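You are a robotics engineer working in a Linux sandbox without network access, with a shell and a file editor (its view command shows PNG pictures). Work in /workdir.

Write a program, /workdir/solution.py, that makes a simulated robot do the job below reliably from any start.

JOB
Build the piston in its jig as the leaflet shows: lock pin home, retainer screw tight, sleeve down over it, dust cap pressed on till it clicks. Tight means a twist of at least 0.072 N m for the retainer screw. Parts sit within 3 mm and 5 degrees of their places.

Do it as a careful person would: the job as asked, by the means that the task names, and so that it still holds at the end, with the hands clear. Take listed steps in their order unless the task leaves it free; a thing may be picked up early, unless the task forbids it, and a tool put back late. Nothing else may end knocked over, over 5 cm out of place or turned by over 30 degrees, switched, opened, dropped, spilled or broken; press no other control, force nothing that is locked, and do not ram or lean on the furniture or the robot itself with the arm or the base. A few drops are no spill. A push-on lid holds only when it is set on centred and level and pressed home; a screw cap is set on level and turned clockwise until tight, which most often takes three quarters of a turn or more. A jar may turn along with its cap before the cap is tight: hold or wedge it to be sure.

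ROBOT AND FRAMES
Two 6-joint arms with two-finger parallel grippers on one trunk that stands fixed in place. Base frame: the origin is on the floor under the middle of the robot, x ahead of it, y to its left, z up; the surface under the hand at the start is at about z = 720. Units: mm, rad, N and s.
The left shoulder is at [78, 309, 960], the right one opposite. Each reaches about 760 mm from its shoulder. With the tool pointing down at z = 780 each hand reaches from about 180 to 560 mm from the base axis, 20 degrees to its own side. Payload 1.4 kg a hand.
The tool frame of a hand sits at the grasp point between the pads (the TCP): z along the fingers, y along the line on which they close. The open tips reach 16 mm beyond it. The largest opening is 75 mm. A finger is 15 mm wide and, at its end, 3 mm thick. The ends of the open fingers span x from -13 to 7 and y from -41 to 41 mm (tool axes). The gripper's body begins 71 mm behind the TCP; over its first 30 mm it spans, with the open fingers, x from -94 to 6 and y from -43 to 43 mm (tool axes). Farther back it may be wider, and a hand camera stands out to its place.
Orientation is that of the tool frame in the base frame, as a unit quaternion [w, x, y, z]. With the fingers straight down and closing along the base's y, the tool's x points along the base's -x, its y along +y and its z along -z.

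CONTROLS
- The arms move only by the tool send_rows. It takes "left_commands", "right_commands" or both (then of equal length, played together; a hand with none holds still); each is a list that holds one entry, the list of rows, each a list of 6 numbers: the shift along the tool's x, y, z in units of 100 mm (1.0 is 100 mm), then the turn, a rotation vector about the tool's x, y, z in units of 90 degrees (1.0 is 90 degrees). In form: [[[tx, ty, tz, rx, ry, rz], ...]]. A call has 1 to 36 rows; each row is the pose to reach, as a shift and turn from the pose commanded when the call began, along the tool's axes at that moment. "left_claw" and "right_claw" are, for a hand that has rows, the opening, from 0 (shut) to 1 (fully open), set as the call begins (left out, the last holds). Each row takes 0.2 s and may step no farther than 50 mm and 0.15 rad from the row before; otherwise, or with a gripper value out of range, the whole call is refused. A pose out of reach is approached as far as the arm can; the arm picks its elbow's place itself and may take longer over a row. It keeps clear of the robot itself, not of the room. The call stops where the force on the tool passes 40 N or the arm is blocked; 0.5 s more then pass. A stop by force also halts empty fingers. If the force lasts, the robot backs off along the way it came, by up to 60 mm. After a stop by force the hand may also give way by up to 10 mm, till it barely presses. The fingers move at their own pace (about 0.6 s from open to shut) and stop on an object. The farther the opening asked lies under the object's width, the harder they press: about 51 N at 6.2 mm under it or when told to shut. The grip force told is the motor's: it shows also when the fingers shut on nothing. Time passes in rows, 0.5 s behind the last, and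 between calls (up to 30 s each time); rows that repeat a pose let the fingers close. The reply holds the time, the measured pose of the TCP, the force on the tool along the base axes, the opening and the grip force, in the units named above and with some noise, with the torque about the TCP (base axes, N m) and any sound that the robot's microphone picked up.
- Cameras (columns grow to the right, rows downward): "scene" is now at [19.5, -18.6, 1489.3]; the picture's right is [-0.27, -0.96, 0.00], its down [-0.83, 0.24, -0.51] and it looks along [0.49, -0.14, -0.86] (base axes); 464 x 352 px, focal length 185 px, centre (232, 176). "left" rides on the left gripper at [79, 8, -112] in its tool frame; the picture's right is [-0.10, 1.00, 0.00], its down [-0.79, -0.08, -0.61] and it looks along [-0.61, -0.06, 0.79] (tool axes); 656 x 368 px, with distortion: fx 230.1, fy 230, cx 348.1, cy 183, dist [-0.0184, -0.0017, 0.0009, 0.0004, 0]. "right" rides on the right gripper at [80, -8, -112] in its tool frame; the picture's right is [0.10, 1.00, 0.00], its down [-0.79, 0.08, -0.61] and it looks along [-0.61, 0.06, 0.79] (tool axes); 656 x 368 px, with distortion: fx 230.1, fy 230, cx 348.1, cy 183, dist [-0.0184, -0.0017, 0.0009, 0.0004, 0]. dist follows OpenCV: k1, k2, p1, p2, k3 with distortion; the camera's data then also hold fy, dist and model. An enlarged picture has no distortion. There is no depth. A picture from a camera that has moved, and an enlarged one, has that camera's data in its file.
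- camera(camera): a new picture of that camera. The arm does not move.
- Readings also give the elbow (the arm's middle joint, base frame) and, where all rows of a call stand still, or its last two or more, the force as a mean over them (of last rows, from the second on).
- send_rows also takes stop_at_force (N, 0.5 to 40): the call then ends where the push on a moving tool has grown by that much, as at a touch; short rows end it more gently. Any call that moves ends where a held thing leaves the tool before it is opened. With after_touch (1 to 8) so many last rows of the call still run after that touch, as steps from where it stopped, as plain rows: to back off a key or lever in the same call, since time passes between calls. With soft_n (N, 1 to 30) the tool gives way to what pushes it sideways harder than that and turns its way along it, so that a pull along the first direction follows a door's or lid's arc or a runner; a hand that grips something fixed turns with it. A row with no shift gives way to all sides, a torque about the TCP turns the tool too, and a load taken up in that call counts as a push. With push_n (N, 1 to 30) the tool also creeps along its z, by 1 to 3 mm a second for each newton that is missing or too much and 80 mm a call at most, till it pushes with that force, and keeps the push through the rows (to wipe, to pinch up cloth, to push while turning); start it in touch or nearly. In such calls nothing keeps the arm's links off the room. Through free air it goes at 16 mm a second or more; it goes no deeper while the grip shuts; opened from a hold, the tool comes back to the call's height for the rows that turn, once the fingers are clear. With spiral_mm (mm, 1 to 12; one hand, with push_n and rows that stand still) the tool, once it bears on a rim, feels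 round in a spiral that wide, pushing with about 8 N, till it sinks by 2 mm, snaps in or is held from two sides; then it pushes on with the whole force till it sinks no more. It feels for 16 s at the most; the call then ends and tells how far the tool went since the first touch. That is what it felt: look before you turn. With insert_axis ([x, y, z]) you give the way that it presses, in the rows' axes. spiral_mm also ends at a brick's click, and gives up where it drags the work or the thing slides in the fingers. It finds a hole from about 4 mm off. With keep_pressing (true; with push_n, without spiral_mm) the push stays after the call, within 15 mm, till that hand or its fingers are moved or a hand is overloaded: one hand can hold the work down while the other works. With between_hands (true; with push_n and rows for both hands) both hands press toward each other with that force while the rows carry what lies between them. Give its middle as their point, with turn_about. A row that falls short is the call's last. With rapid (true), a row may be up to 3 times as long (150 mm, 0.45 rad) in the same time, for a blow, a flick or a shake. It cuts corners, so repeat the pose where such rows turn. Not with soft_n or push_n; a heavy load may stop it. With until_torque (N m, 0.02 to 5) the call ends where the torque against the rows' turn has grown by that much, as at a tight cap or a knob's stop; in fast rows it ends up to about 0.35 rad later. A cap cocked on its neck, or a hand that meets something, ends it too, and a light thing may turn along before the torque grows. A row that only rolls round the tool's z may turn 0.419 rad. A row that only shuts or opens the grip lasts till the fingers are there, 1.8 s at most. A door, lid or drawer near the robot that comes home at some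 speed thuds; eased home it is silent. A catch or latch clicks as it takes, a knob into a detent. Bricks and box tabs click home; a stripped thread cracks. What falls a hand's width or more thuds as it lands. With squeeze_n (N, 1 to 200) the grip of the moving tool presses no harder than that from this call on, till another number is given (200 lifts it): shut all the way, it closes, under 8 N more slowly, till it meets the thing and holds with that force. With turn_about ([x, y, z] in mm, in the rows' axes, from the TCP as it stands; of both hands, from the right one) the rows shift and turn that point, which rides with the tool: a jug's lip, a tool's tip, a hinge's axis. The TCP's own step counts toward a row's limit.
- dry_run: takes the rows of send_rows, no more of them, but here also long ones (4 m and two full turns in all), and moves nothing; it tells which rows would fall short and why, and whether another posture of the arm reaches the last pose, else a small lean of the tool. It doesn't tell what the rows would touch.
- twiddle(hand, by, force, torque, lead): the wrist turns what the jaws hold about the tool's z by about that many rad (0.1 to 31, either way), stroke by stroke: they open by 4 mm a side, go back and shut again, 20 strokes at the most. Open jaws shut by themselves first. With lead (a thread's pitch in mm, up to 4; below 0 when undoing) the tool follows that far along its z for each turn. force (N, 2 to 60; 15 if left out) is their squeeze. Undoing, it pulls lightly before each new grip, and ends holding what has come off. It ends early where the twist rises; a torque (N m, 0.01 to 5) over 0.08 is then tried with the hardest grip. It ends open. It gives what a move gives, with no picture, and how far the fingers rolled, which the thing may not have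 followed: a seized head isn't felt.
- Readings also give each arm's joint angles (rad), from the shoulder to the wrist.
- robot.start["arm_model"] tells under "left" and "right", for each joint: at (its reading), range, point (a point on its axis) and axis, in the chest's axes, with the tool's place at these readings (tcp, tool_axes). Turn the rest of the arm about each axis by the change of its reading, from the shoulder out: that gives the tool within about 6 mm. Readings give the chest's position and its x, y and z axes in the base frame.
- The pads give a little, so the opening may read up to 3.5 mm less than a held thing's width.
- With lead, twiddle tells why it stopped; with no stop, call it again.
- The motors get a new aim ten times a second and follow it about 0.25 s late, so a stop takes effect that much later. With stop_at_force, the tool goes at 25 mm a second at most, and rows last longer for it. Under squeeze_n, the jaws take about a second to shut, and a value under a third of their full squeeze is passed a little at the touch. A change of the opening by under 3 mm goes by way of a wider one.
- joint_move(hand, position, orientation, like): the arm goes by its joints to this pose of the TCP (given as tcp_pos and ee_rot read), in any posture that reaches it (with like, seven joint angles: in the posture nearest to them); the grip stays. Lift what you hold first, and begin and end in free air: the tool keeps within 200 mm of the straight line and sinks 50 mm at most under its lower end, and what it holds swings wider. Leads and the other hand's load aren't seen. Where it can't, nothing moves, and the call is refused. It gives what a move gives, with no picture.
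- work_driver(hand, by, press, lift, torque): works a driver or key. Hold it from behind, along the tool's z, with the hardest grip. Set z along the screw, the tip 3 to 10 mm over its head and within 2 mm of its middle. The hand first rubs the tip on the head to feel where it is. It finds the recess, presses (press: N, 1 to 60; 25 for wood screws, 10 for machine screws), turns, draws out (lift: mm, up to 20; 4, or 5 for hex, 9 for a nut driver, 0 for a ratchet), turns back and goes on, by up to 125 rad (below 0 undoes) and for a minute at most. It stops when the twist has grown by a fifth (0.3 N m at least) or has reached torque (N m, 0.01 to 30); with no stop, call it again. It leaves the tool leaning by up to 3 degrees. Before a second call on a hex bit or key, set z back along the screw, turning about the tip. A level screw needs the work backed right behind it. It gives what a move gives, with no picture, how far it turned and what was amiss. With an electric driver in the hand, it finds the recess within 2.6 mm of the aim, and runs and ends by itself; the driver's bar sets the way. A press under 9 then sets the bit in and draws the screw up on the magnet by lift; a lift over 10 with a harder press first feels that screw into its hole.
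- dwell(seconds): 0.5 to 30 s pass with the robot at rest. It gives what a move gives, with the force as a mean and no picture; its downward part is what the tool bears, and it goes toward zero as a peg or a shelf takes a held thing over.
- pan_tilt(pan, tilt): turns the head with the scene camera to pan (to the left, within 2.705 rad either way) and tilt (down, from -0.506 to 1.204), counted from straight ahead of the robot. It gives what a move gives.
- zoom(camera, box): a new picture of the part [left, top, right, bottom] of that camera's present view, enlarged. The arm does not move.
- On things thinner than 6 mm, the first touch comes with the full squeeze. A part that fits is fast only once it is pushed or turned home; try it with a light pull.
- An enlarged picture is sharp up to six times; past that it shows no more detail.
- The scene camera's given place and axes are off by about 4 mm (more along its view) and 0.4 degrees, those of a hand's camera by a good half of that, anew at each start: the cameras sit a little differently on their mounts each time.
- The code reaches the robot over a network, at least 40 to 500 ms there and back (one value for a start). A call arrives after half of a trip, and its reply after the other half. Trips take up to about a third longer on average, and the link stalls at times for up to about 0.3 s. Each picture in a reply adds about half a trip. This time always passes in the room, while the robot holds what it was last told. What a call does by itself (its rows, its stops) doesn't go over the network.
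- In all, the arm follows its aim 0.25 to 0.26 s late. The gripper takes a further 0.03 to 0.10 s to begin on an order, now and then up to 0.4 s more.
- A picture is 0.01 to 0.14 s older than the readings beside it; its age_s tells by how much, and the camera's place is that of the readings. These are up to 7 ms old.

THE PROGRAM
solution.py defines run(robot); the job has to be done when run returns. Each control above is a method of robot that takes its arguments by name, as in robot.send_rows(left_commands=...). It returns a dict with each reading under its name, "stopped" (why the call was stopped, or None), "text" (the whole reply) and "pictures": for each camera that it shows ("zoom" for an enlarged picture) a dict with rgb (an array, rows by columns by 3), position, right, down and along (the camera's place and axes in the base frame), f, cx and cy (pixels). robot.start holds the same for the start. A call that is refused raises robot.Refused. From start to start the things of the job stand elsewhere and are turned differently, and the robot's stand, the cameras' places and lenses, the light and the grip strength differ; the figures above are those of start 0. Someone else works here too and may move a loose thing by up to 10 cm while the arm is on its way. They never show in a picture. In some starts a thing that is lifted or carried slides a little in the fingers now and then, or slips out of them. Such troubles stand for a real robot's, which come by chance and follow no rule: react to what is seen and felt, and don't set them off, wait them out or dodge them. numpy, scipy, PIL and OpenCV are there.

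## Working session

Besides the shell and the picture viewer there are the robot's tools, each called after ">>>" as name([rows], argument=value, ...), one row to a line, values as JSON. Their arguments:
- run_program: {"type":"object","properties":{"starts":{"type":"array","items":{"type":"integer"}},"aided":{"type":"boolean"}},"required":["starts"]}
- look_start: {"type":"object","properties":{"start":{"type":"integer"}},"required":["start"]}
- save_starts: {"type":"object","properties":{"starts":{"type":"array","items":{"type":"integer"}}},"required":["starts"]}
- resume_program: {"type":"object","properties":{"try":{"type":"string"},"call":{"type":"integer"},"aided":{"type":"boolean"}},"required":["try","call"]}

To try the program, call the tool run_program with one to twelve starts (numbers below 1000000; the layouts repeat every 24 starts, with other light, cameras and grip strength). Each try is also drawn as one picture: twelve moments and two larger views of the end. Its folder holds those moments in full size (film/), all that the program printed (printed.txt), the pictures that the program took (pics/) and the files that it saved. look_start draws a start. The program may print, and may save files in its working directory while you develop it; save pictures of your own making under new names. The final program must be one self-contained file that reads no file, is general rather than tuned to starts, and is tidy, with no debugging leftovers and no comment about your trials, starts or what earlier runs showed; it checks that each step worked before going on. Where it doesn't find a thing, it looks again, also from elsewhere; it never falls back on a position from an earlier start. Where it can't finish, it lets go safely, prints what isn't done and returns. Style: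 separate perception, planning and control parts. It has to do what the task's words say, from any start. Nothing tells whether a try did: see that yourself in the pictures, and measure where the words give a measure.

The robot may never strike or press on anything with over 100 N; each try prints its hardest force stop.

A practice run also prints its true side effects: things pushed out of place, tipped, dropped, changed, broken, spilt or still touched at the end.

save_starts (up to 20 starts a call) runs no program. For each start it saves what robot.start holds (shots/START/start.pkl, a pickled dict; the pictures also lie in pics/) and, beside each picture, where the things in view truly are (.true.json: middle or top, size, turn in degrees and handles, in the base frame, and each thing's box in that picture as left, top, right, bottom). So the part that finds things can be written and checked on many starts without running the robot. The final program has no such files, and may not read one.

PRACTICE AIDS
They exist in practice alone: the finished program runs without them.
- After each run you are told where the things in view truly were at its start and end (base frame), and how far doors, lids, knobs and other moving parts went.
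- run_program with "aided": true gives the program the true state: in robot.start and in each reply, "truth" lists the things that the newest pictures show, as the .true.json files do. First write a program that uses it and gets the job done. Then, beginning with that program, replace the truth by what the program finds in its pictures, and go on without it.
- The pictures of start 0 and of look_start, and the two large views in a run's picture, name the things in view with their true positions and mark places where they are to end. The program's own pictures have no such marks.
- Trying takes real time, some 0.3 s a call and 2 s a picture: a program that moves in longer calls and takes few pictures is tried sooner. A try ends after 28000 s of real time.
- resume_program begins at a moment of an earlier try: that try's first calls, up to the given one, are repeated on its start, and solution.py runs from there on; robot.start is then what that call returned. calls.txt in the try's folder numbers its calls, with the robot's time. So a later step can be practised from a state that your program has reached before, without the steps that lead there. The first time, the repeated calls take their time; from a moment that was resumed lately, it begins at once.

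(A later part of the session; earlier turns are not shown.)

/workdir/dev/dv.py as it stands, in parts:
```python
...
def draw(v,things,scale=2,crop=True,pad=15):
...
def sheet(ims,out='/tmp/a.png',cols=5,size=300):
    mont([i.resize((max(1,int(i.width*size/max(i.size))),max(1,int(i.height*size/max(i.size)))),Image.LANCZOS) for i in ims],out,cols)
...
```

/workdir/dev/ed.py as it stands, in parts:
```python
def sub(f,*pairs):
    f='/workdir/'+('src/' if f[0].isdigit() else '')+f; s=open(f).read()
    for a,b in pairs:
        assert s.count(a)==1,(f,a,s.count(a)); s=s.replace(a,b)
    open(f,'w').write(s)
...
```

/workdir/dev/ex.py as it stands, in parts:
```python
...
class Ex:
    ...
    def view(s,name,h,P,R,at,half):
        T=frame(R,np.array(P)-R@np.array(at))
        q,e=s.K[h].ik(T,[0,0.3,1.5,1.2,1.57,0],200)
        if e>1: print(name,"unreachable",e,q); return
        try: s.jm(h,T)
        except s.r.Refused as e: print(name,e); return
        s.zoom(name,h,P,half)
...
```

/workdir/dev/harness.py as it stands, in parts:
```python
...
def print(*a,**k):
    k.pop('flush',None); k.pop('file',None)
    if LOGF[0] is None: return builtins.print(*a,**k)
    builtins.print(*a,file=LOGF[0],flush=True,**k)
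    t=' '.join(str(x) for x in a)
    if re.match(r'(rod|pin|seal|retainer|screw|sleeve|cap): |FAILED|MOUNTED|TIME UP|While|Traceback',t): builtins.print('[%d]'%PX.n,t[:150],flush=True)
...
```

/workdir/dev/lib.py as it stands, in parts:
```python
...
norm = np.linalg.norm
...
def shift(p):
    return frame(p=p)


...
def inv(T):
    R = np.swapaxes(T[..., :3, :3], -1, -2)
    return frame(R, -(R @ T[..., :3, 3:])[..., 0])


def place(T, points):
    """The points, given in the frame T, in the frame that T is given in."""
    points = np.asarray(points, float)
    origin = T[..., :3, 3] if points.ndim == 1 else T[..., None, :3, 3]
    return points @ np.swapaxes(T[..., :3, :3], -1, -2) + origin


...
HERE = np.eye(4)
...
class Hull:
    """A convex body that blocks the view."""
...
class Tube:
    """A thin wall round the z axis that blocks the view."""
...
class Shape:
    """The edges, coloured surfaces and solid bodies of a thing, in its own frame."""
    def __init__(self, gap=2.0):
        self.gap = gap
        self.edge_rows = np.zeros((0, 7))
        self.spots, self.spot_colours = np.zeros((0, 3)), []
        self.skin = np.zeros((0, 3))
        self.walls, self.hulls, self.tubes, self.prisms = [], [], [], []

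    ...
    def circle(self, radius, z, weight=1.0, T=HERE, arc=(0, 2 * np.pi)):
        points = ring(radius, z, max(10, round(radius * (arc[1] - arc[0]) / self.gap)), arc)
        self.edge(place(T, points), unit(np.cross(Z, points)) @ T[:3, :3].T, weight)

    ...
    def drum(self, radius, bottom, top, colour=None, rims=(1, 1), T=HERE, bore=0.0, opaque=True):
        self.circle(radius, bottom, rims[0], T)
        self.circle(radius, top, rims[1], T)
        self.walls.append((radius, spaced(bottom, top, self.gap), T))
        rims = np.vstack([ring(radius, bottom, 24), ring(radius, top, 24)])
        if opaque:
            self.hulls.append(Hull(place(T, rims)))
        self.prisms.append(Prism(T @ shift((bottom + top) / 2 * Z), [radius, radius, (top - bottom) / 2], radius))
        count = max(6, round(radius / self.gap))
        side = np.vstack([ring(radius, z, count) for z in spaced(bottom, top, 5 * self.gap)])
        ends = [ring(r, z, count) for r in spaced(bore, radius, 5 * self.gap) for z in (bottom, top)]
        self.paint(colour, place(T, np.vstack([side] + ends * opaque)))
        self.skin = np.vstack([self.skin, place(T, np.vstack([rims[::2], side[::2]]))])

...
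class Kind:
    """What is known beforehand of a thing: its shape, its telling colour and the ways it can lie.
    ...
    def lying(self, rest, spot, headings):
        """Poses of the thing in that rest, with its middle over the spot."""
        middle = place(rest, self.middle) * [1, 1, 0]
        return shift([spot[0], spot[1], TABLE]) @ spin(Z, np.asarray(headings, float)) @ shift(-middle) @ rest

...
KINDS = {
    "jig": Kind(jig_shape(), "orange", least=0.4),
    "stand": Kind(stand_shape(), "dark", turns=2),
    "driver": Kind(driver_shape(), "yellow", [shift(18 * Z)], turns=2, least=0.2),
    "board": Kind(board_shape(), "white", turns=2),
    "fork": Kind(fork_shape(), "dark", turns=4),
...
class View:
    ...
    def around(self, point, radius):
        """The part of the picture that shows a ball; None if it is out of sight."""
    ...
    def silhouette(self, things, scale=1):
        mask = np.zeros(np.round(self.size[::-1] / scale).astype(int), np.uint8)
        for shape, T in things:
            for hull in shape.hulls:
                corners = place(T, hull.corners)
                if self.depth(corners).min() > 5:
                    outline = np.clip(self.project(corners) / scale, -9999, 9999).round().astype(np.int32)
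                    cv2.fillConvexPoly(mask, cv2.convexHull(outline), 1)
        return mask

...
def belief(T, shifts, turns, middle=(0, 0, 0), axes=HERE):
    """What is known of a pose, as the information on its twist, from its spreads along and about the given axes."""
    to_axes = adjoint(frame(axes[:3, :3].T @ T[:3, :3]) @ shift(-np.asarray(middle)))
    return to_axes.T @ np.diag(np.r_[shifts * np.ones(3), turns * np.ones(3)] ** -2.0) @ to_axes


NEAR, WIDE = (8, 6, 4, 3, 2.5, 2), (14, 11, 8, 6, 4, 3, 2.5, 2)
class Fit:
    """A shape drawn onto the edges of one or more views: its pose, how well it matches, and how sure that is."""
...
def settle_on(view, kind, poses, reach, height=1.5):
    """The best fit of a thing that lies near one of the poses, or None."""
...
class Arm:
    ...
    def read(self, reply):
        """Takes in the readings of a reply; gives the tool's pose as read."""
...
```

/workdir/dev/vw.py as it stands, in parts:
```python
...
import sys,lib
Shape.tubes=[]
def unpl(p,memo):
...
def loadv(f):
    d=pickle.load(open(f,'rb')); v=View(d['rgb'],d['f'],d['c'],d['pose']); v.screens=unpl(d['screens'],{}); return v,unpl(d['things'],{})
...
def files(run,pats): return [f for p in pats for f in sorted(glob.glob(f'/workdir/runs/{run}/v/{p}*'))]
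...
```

View /tmp/a.png

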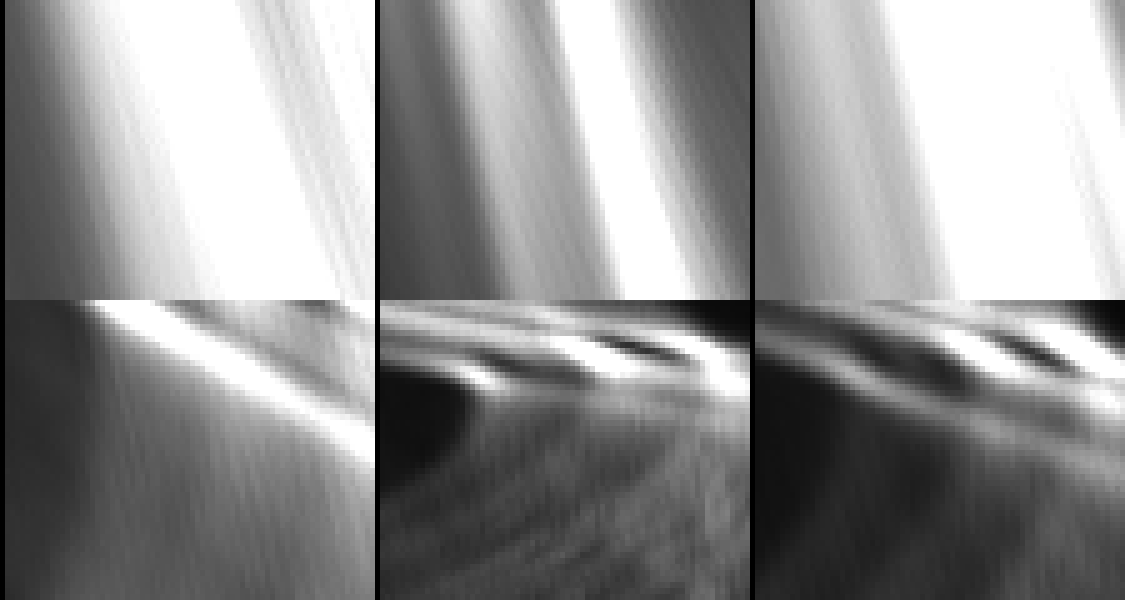

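```bash
cd /workdir/dev; python3 - <<'EOF'
from ed import *
sub('20_shapes.py',("self.walls, self.hulls, self.tubes, self.prisms = [], [], [], []","self.walls, self.hulls, self.tubes, self.shells, self.prisms = [], [], [], [], []"),
("""        if opaque:
            self.hulls.append(Hull(place(T, rims)))
""","""        (self.hulls if opaque else self.shells).append(Hull(place(T, rims)))
"""))
sub('30_vision.py',("for hull in shape.hulls:","for hull in shape.hulls + shape.shells:"))
EOF
sed -i 's/^Shape.tubes=\[\]/Shape.tubes=[]; Shape.shells=[]/' vw.py; cd ..; python3 build.py lib; cd dev
cat > t39.py <<'EOF'
from vw import *
import lib
def new_shape(body=27.8, flange=29.6, height=52.2, under=48.7, mouth=27.1, bore=25.1, lip=51.4):
    s = Shape(2.5)
    s.drum(body, 0, under, "dark", rims=(1, 0), opaque=False)
    s.drum(flange, under, height, rims=(0.5, 1), opaque=False)
    s.circle(mouth, height)
    s.circle(bore, lip, 0.6)
    s.circle(bore, 0, 0.6)
    s.tubes += [Tube(bore + 0.4, 0.4, lip - 0.4), Tube(body - 0.4, 0.4, height - 0.6), Tube(flange - 0.4, under + 0.4, height - 0.4)]
    return s
old=KINDS['sleeve']; new=Kind(new_shape(),"dark", upsets=old.upsets, turns=0, least=0.22)
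def polish(view,kind,fit):
    T=fit.pose; view=view.around(place(T,kind.middle),kind.radius+22)
    prior = belief(T, np.array([8, 8, 4]), np.array([.012, .012, 0.15]), kind.middle)
    fs=[Fit([view],kind.shape,shift(2*np.array(d))@T,prior,NEAR,anchor=fit.anchor) for d in [(1,0,0),(-1,0,0),(0,1,0),(0,-1,0)]]
    return max([fit]+fs,key=lambda f:f.score)
ims=[]
for d in sorted(glob.glob('/workdir/runs/030*')):
  for f in files(d.split('/')[-1],['*_ex_sleeve','*_st_sleeve']):
    v,th=loadv(f); T=th[0][1]
    if abs(T[2,2])<.9: continue
    v.screens=[(s,U) for s,U in v.screens if s is not old.shape]
    m=place(T,old.middle); out=[]
    for k in (old,new):
        for rest in (HERE,k.upsets[1]):
            fit=settle_on(v,k,k.lying(rest,m,[0]),12,height=4); p=fit and polish(v,k,fit); out.append('%.2f>%.2f(%3.0f)'%(fit.score,p.score,p.extent) if fit else '-')
            if k is new and rest is HERE and fit: ims.append(draw(v,[(k.shape,p.pose)],2,True))
    print(d[-2:],f.split('/')[-1][4:12],'eye',place(inv(k.lying(HERE,m,[0])[0]),v.eye).round(),*out)
sheet(ims[:24],cols=6,size=215)
EOF
python3 t39.py
```

```text
26 c553_ex_ eye [-141.   -4.  143.] 0.71>0.71(259) 0.39>0.39( 72) 0.69>0.69(308) 0.31>0.33( 55)
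26 c574_ex_ eye [-105.   93.  152.] 0.51>0.68(261) 0.40>0.40( 71) 0.60>0.65(313) 0.40>0.40( 96)
26 c585_ex_ eye [-104.   93.  145.] 0.71>0.71(269) 0.42>0.42( 89) 0.66>0.66(315) 0.41>0.41(106)
26 c572_st_ eye [-22.  38. 231.] 0.31>0.31( 21) 0.30>0.54(125) 0.26>0.38(131) 0.32>0.46(164)
26 c583_st_ eye [ 11. -30. 246.] 0.24>0.38(105) 0.32>0.67(156) 0.33>0.53(251) 0.36>0.38( 73)
27 c512_ex_ eye [-52.  97. 185.] 0.09>0.10(-78) 0.10>0.10(-61) 0.10>0.11(-87) 0.09>0.10(-47)
27 c523_ex_ eye [ -3.  27. 238.] 0.19>0.36( 96) 0.26>0.54(118) 0.30>0.45(232) 0.34>0.34( 42)
27 c536_ex_ eye [-15.  28. 236.] 0.39>0.39( 94) 0.31>0.31( 23) 0.27>0.35(205) 0.28>0.44(185)
27 c547_ex_ eye [ 13.  56. 232.] 0.53>0.53(126) 0.39>0.39( 79) 0.28>0.32( 47) 0.25>0.31( 47)
27 c549_ex_ eye [  6.  56. 230.] 0.42>0.42( 73) 0.27>0.28( 14) 0.25>0.29( 47) 0.25>0.39(145)
27 c561_ex_ eye [ 15.  21. 210.] 0.45>0.45(164) 0.25>0.29( 40) 0.20>0.29( 68) 0.26>0.33( 60)
27 c521_st_ eye [  3.  18. 249.] 0.22>0.52(213) 0.26>0.73(155) 0.48>0.48(353) 0.34>0.42( 99)
27 c533_st_ eye [-13.   1. 239.] 0.21>0.45(180) 0.70>0.70(147) 0.44>0.44(336) 0.49>0.49(241)
27 c545_st_ eye [ 10.   5. 236.] 0.53>0.53(241) 0.31>0.69(143) 0.49>0.49(388) 0.24>0.48(224)
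27 c558_st_ eye [ -9.   0. 252.] 0.18>0.28( 72) 0.27>0.74(158) 0.46>0.46(339) 0.17>0.51(243)
29 c555_ex_ eye [-65. -93. 180.] 0.30>0.37( 81) 0.37>0.37( 50) 0.28>0.34( 80) 0.31>0.40(100)
30 c559_ex_ eye [ -54. -106.  189.] 0.39>0.47(114) 0.33>0.33( 34) 0.35>0.44(154) 0.29>0.40( 98)
32 c582_ex_ eye [-134.  -29.  153.] 0.69>0.69(245) 0.36>0.37( 50) 0.64>0.64(280) 0.38>0.38( 74)
32 c613_ex_ eye [-72. 128.  91.] 0.48>0.50(118) 0.41>0.41( 59) 0.46>0.49(142) 0.34>0.38( 57)
32 c616_ex_ eye [-131.  -53.  139.] 0.67>0.68(210) 0.41>0.41( 70) 0.64>0.64(247) 0.29>0.36( 63)
32 c600_st_ eye [-27. -44. 256.] 0.38>0.38( 63) 0.33>0.51(114) 0.25>0.31( 64) 0.27>0.34( 46)
32 c609_st_ eye [-25. -33. 240.] 0.28>0.65(227) 0.24>0.56(142) 0.20>0.27( 30) 0.22>0.31( 39)
35 c719_ex_ eye [-132.   38.  135.] 0.72>0.72(264) 0.34>0.41( 90) 0.70>0.70(311) 0.42>0.42(109)
```

View /tmp/a.png

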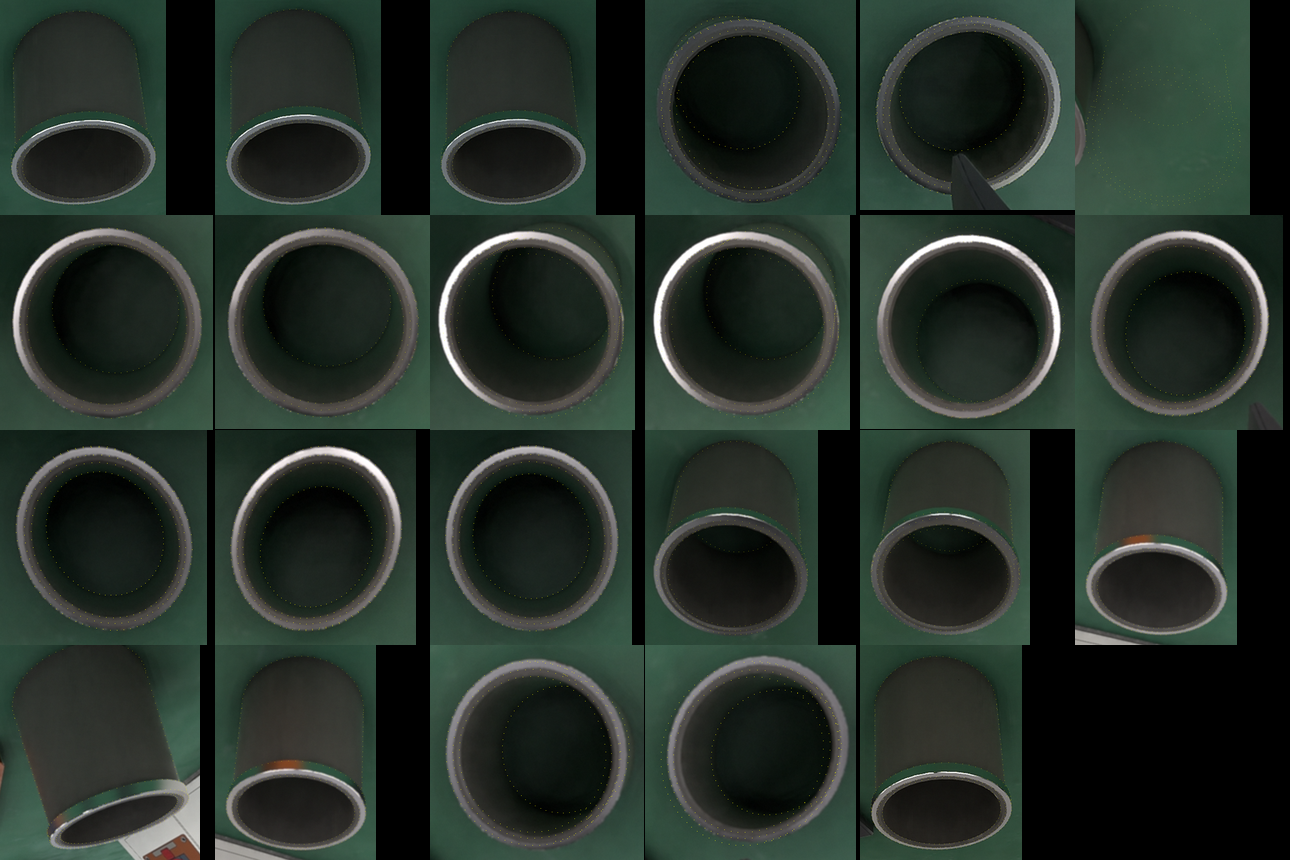

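```bash
cd /workdir/dev; cat > t40.py <<'EOF'
from vw import *
import lib,time
exec(open('t39.py').read().split('old=KINDS')[0].split('import lib')[1])
old=KINDS['sleeve']; new=Kind(new_shape(),"dark", upsets=old.upsets, turns=0, least=0.22)
def polish(view,kind,fit,step,lean=.012,reaches=NEAR):
    T=fit.anchor; view=view.around(place(T,kind.middle),kind.radius+22)
    lean = lean if abs(T[2, 2]) > 0.99 else 0.12
    prior = belief(T, np.array([8, 8, 4]), np.array([lean, lean, 0.15]), kind.middle)
    fs=[Fit([view],kind.shape,shift([x,y,0])@T,prior,reaches,anchor=T) for x in(-step,0,step) for y in (-step,0,step)]
    return max([fit]+fs,key=lambda f:f.score)
name=sys.argv[1]
for d in sorted(glob.glob('/workdir/runs/030*')):
  for f in files(d.split('/')[-1],['*_ex_'+name,'*_st_'+name]):
    v,th=loadv(f); T=th[0][1]; k0=KINDS[name]
    if name=='sleeve' and abs(T[2,2])<.9: continue
    v.screens=[(s,U) for s,U in v.screens if s is not k0.shape]
    m=place(T,k0.middle); out=[]
    for k,P in ([(old,old.lying(HERE,m,[0])),(new,old.lying(HERE,m,[0])),(new,old.lying(old.upsets[1],m,[0]))] if name=='sleeve' else [(k0,T[None])]):
        fit=settle_on(v,k,P,12,height=4)
        if not fit: continue
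        ps=[polish(v,k,fit,2),polish(v,k,fit,2,.025),polish(v,k,fit,1.5,.025,(4,3,2.5,2,2))]
        out.append('| %.2f > '%fit.score+' '.join('%.2f'%p.score for p in ps)+' (%3.0f) d%.1f'%(ps[1].extent,norm(place(ps[1].pose,k.middle)-place(fit.pose,k.middle))))
    print(d[-2:],f.split('/')[-1][4:12],*out)
EOF
(python3 t40.py sleeve > /tmp/o1.txt 2>&1 & (for p in seal retainer cap screw rod pin; do echo $p; python3 t40.py $p | awk '{ if ($8-$4>0.04) print }'; done) > /tmp/o2.txt 2>&1; wait); cat /tmp/o1.txt /tmp/o2.txt
```

```text
26 c553_ex_ | 0.71 > 0.72 0.73 0.73 (267) d0.1 | 0.69 > 0.69 0.69 0.69 (308) d0.0 | 0.31 > 0.39 0.42 0.38 (113) d3.2
26 c574_ex_ | 0.51 > 0.68 0.68 0.69 (265) d0.3 | 0.60 > 0.65 0.65 0.60 (316) d0.1 | 0.40 > 0.40 0.43 0.40 (105) d0.5
26 c585_ex_ | 0.71 > 0.71 0.71 0.71 (269) d0.0 | 0.66 > 0.66 0.67 0.67 (315) d0.0 | 0.41 > 0.41 0.43 0.41 (112) d0.3
26 c572_st_ | 0.31 > 0.32 0.34 0.33 ( 36) d4.0 | 0.26 > 0.36 0.36 0.36 (101) d2.2 | 0.32 > 0.35 0.39 0.48 ( 66) d3.2
26 c583_st_ | 0.24 > 0.38 0.38 0.38 (106) d2.7 | 0.33 > 0.54 0.54 0.54 (254) d2.1 | 0.36 > 0.61 0.61 0.61 (211) d4.2
27 c512_ex_ | 0.09 > 0.11 0.11 0.11 (-73) d3.7 | 0.10 > 0.10 0.10 0.10 (-90) d4.4 | 0.09 > 0.11 0.11 0.09 (-45) d2.1
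27 c523_ex_ | 0.19 > 0.36 0.37 0.20 ( 96) d2.5 | 0.30 > 0.46 0.45 0.46 (232) d2.5 | 0.34 > 0.35 0.35 0.34 ( 51) d0.6
27 c536_ex_ | 0.39 > 0.39 0.44 0.45 ( 91) d0.2 | 0.27 > 0.35 0.35 0.29 (207) d2.3 | 0.28 > 0.31 0.32 0.30 ( 52) d2.8
27 c547_ex_ | 0.53 > 0.53 0.53 0.53 (126) d0.0 | 0.28 > 0.42 0.42 0.40 (247) d5.6 | 0.25 > 0.31 0.32 0.26 ( 53) d2.5
27 c549_ex_ | 0.42 > 0.52 0.52 0.53 (119) d4.0 | 0.25 > 0.39 0.40 0.29 (243) d5.4 | 0.25 > 0.34 0.36 0.28 (118) d1.6
27 c561_ex_ | 0.45 > 0.45 0.45 0.45 (166) d0.1 | 0.20 > 0.49 0.46 0.40 (282) d6.8 | 0.26 > 0.34 0.37 0.33 (110) d1.5
27 c521_st_ | 0.22 > 0.52 0.52 0.51 (213) d2.5 | 0.48 > 0.48 0.48 0.48 (353) d0.0 | 0.34 > 0.67 0.68 0.68 (245) d6.9
27 c533_st_ | 0.21 > 0.45 0.45 0.45 (180) d2.5 | 0.44 > 0.44 0.44 0.44 (338) d0.0 | 0.49 > 0.49 0.49 0.49 (241) d0.0
27 c545_st_ | 0.53 > 0.53 0.53 0.53 (241) d0.0 | 0.49 > 0.49 0.49 0.49 (390) d0.0 | 0.24 > 0.48 0.49 0.48 (226) d2.9
27 c558_st_ | 0.18 > 0.46 0.46 0.45 (172) d3.5 | 0.46 > 0.46 0.46 0.46 (339) d0.0 | 0.17 > 0.52 0.52 0.53 (252) d3.7
29 c555_ex_ | 0.30 > 0.72 0.71 0.72 (273) d3.8 | 0.28 > 0.65 0.66 0.65 (330) d4.3 | 0.31 > 0.32 0.34 0.33 ( 68) d0.1
30 c559_ex_ | 0.39 > 0.54 0.54 0.41 (144) d5.3 | 0.35 > 0.56 0.57 0.39 (261) d4.9 | 0.29 > 0.33 0.37 0.33 ( 74) d3.2
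32 c582_ex_ | 0.69 > 0.73 0.76 0.75 (278) d0.2 | 0.64 > 0.67 0.68 0.67 (298) d0.3 | 0.38 > 0.39 0.43 0.40 ( 95) d0.5
32 c613_ex_ | 0.48 > 0.48 0.48 0.48 ( 89) d0.0 | 0.46 > 0.46 0.48 0.46 (102) d0.1 | 0.34 > 0.38 0.41 0.43 ( 54) d0.8
32 c616_ex_ | 0.67 > 0.70 0.71 0.72 (244) d0.2 | 0.64 > 0.65 0.66 0.66 (274) d0.2 | 0.29 > 0.40 0.43 0.34 (109) d3.9
32 c600_st_ | 0.38 > 0.69 0.71 0.71 (233) d7.8 | 0.25 > 0.31 0.33 0.28 ( 77) d2.2 | 0.27 > 0.48 0.47 0.35 (162) d3.0
32 c609_st_ | 0.28 > 0.65 0.66 0.65 (230) d2.5 | 0.20 > 0.31 0.31 0.31 (101) d9.1 | 0.22 > 0.33 0.34 0.33 ( 68) d4.4
35 c719_ex_ | 0.72 > 0.72 0.73 0.73 (269) d0.0 | 0.70 > 0.70 0.70 0.70 (313) d0.0 | 0.42 > 0.42 0.45 0.43 (120) d0.2
seal
retainer
cap
screw
rod
31 c67_ex_r | 0.42 > 0.49 0.49 0.48 ( 60) d2.2
pin
25 c136_ex_ | 0.35 > 0.46 0.46 0.43 ( 63) d8.4
26 c128_ex_ | 0.46 > 0.53 0.53 0.52 ( 61) d0.6
30 c118_ex_ | 0.43 > 0.51 0.51 0.48 ( 60) d2.6
```

```bash
cd /workdir; grep -n "def viewpoints" -A60 src/40_planner.py | cut -c1-170; sed -n 1,35p src/31_find.py
```

```text
106:    def viewpoints(self, arm, target, distances, margin=25.0, lift=(12, 26), but=(), count=1500):
107-        """Free postures, and their cameras' places, from which the hand's camera sees a target past its fingers."""
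108-        random = self.random
109-        wrist = random.uniform([-1.5, -1.0, -1.9], [0.3, 1.0, 1.9], (count, 3))
110-        R = spin(Z, bearing(target - arm.kinematics.base)) @ spin(Y, wrist[:, 0]) @ spin(X, wrist[:, 1]) @ spin(Z, wrist[:, 2]) @ DOWN
111-        aside, up = random.uniform(-0.3, 0.3, count), random.uniform(*lift, count) * DEG
112-        seen_at = unit(np.c_[aside, -np.tan(up), np.ones(count)]) * random.uniform(*distances, (count, 1))
113-        q = arm.model.solve(shift(target) @ R @ shift(-place(arm.model.mount, seen_at)), 1)
114-        q = q[self.within_range(arm, q, 0.1)]
115-        q = q[self.clearance(arm, q) > margin]
116-        eyes = (arm.model.tool(q) @ arm.model.mount)[:, :3, 3]
117-        clear = ~self.things_hide(eyes, target, but) & ~self.arm_hides(arm.other, eyes, target)
118-        return q[clear], eyes[clear]
119-
120-    def lookout(self, arm, target, but):
121-        """A posture from which a hand sees the target from low down and across the other hand's line of sight."""
122-        across = bearing(arm.other.camera[:3, 3] - target)
123-        for margin in (30, 18):
124-            q, eyes = self.viewpoints(arm, target, (165, 260), margin, but=but, count=3000)
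125-            if len(q):
126-                way = unit(eyes - target)
127-                cost = 2 * np.cos(bearing(way) - across) ** 2 + 6 * (way[:, 2] - 0.42) ** 2 + norm(eyes - target, axis=1) / 120
128-                cost += 2 * np.maximum(way[:, 0] - 0.2, 0) + 0.15 / arm.kinematics.slack(q)
129-                return q[cost.argmin()]
130-        return None
131-
132-    def overlook(self, target, distances, but=()):
133-        """The hand, and its posture, that sees a spot on the table most nearly from above; None for both if there is none."""
134-        best = (0.3, None, None)
135-        for arm in self.arms:
136-            q, eyes = self.viewpoints(arm, target, distances, 35, but=but)
137-            steep = unit(eyes - target)[:, 2] - 0.03 / arm.kinematics.slack(q)
138-            if len(q) and steep.max() > best[0]:
139-                best = steep.max(), arm, q[steep.argmax()]
140-        return best[1:]
141-
142-    def things_hide(self, eyes, target, but=()):
143-        """For which of the eyes a thing stands before the target."""
144-        lines = target + unit(eyes - target)[:, None] * np.arange(12, 130, 8)[:, None]
145-        return np.any([prism.distance(lines).min(1) < 2 for prism in self.bench.prisms(but)], 0)
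146-
147-    @staticmethod
148-    def arm_hides(arm, eyes, target):
149-        ways = unit(eyes - target)
150-        spots, sizes = arm.model.balls(arm.posture, arm.width)
151-        along = np.clip(ways @ (spots - target).T, 0, norm(eyes - target, axis=1)[:, None])
152-        gaps = norm(target + along[..., None] * ways[:, None] - spots, axis=2) - sizes
153-        return ((gaps < np.minimum(6, 0.2 * along)) & (along > 4)).any(1)
AREA = np.array([[190, -560], [770, 450]])


def differences(a, b):
    """Where two pictures from the same place differ by more than a soft shadow."""
    change = np.subtract(*(np.log(cv2.GaussianBlur(np.float32(view.rgb), (0, 0), 0.8) + 6) for view in (a, b)))
    shadow = np.clip(cv2.GaussianBlur(change.mean(2), (0, 0), 4), -0.6, 0.6)
    return cv2.morphologyEx(np.uint8(norm(change - shadow[..., None], axis=2) > 0.2), cv2.MORPH_OPEN, np.ones((3, 3)))


def coloured_spots(view, kind, colour):
    """Spots on the table where a colour shows on an area that may be the thing, the richest first."""
    mask = likeness(cv2.GaussianBlur(view.rgb, (0, 0), 0.7), colour) > (0.75 if colour == "metal" else 0.5)
    mask = cv2.morphologyEx(mask & (1 - view.dull), cv2.MORPH_OPEN, np.ones((2, 2)))
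    if colour == "metal":
        _, labels, sizes, centres = cv2.connectedComponentsWithStats(mask)
        across = np.maximum(sizes[:, 2], sizes[:, 3]) * view.depth(view.at_height(centres, TABLE)) / view.focal
        mask &= (across < 4 * kind.radius)[labels]
    height = TABLE + place(kind.rests[0], kind.middle)[2]
    points = view.at_height(np.argwhere(mask)[:, ::-1], height)
    points = points[((points[:, :2] > AREA[0]) & (points[:, :2] < AREA[1])).all(1)]
    areas = (view.depth(points) / view.focal) ** 2
    spots = []
    while len(points) and len(spots) < 12:
        cells = np.unique(points[:, :2] // kind.radius, axis=0, return_inverse=True)[1]
        spot = points[cells == np.bincount(cells, areas).argmax()].mean(0)
        for _ in range(3):
            near = norm(points - spot, axis=1) < 1.1 * kind.radius
            spot = points[near].mean(0)
        if areas[near].sum() > 0.08 * kind.radius ** 2:
            spots.append(spot)
        points, areas = points[~near], areas[~near]
    return spots
```

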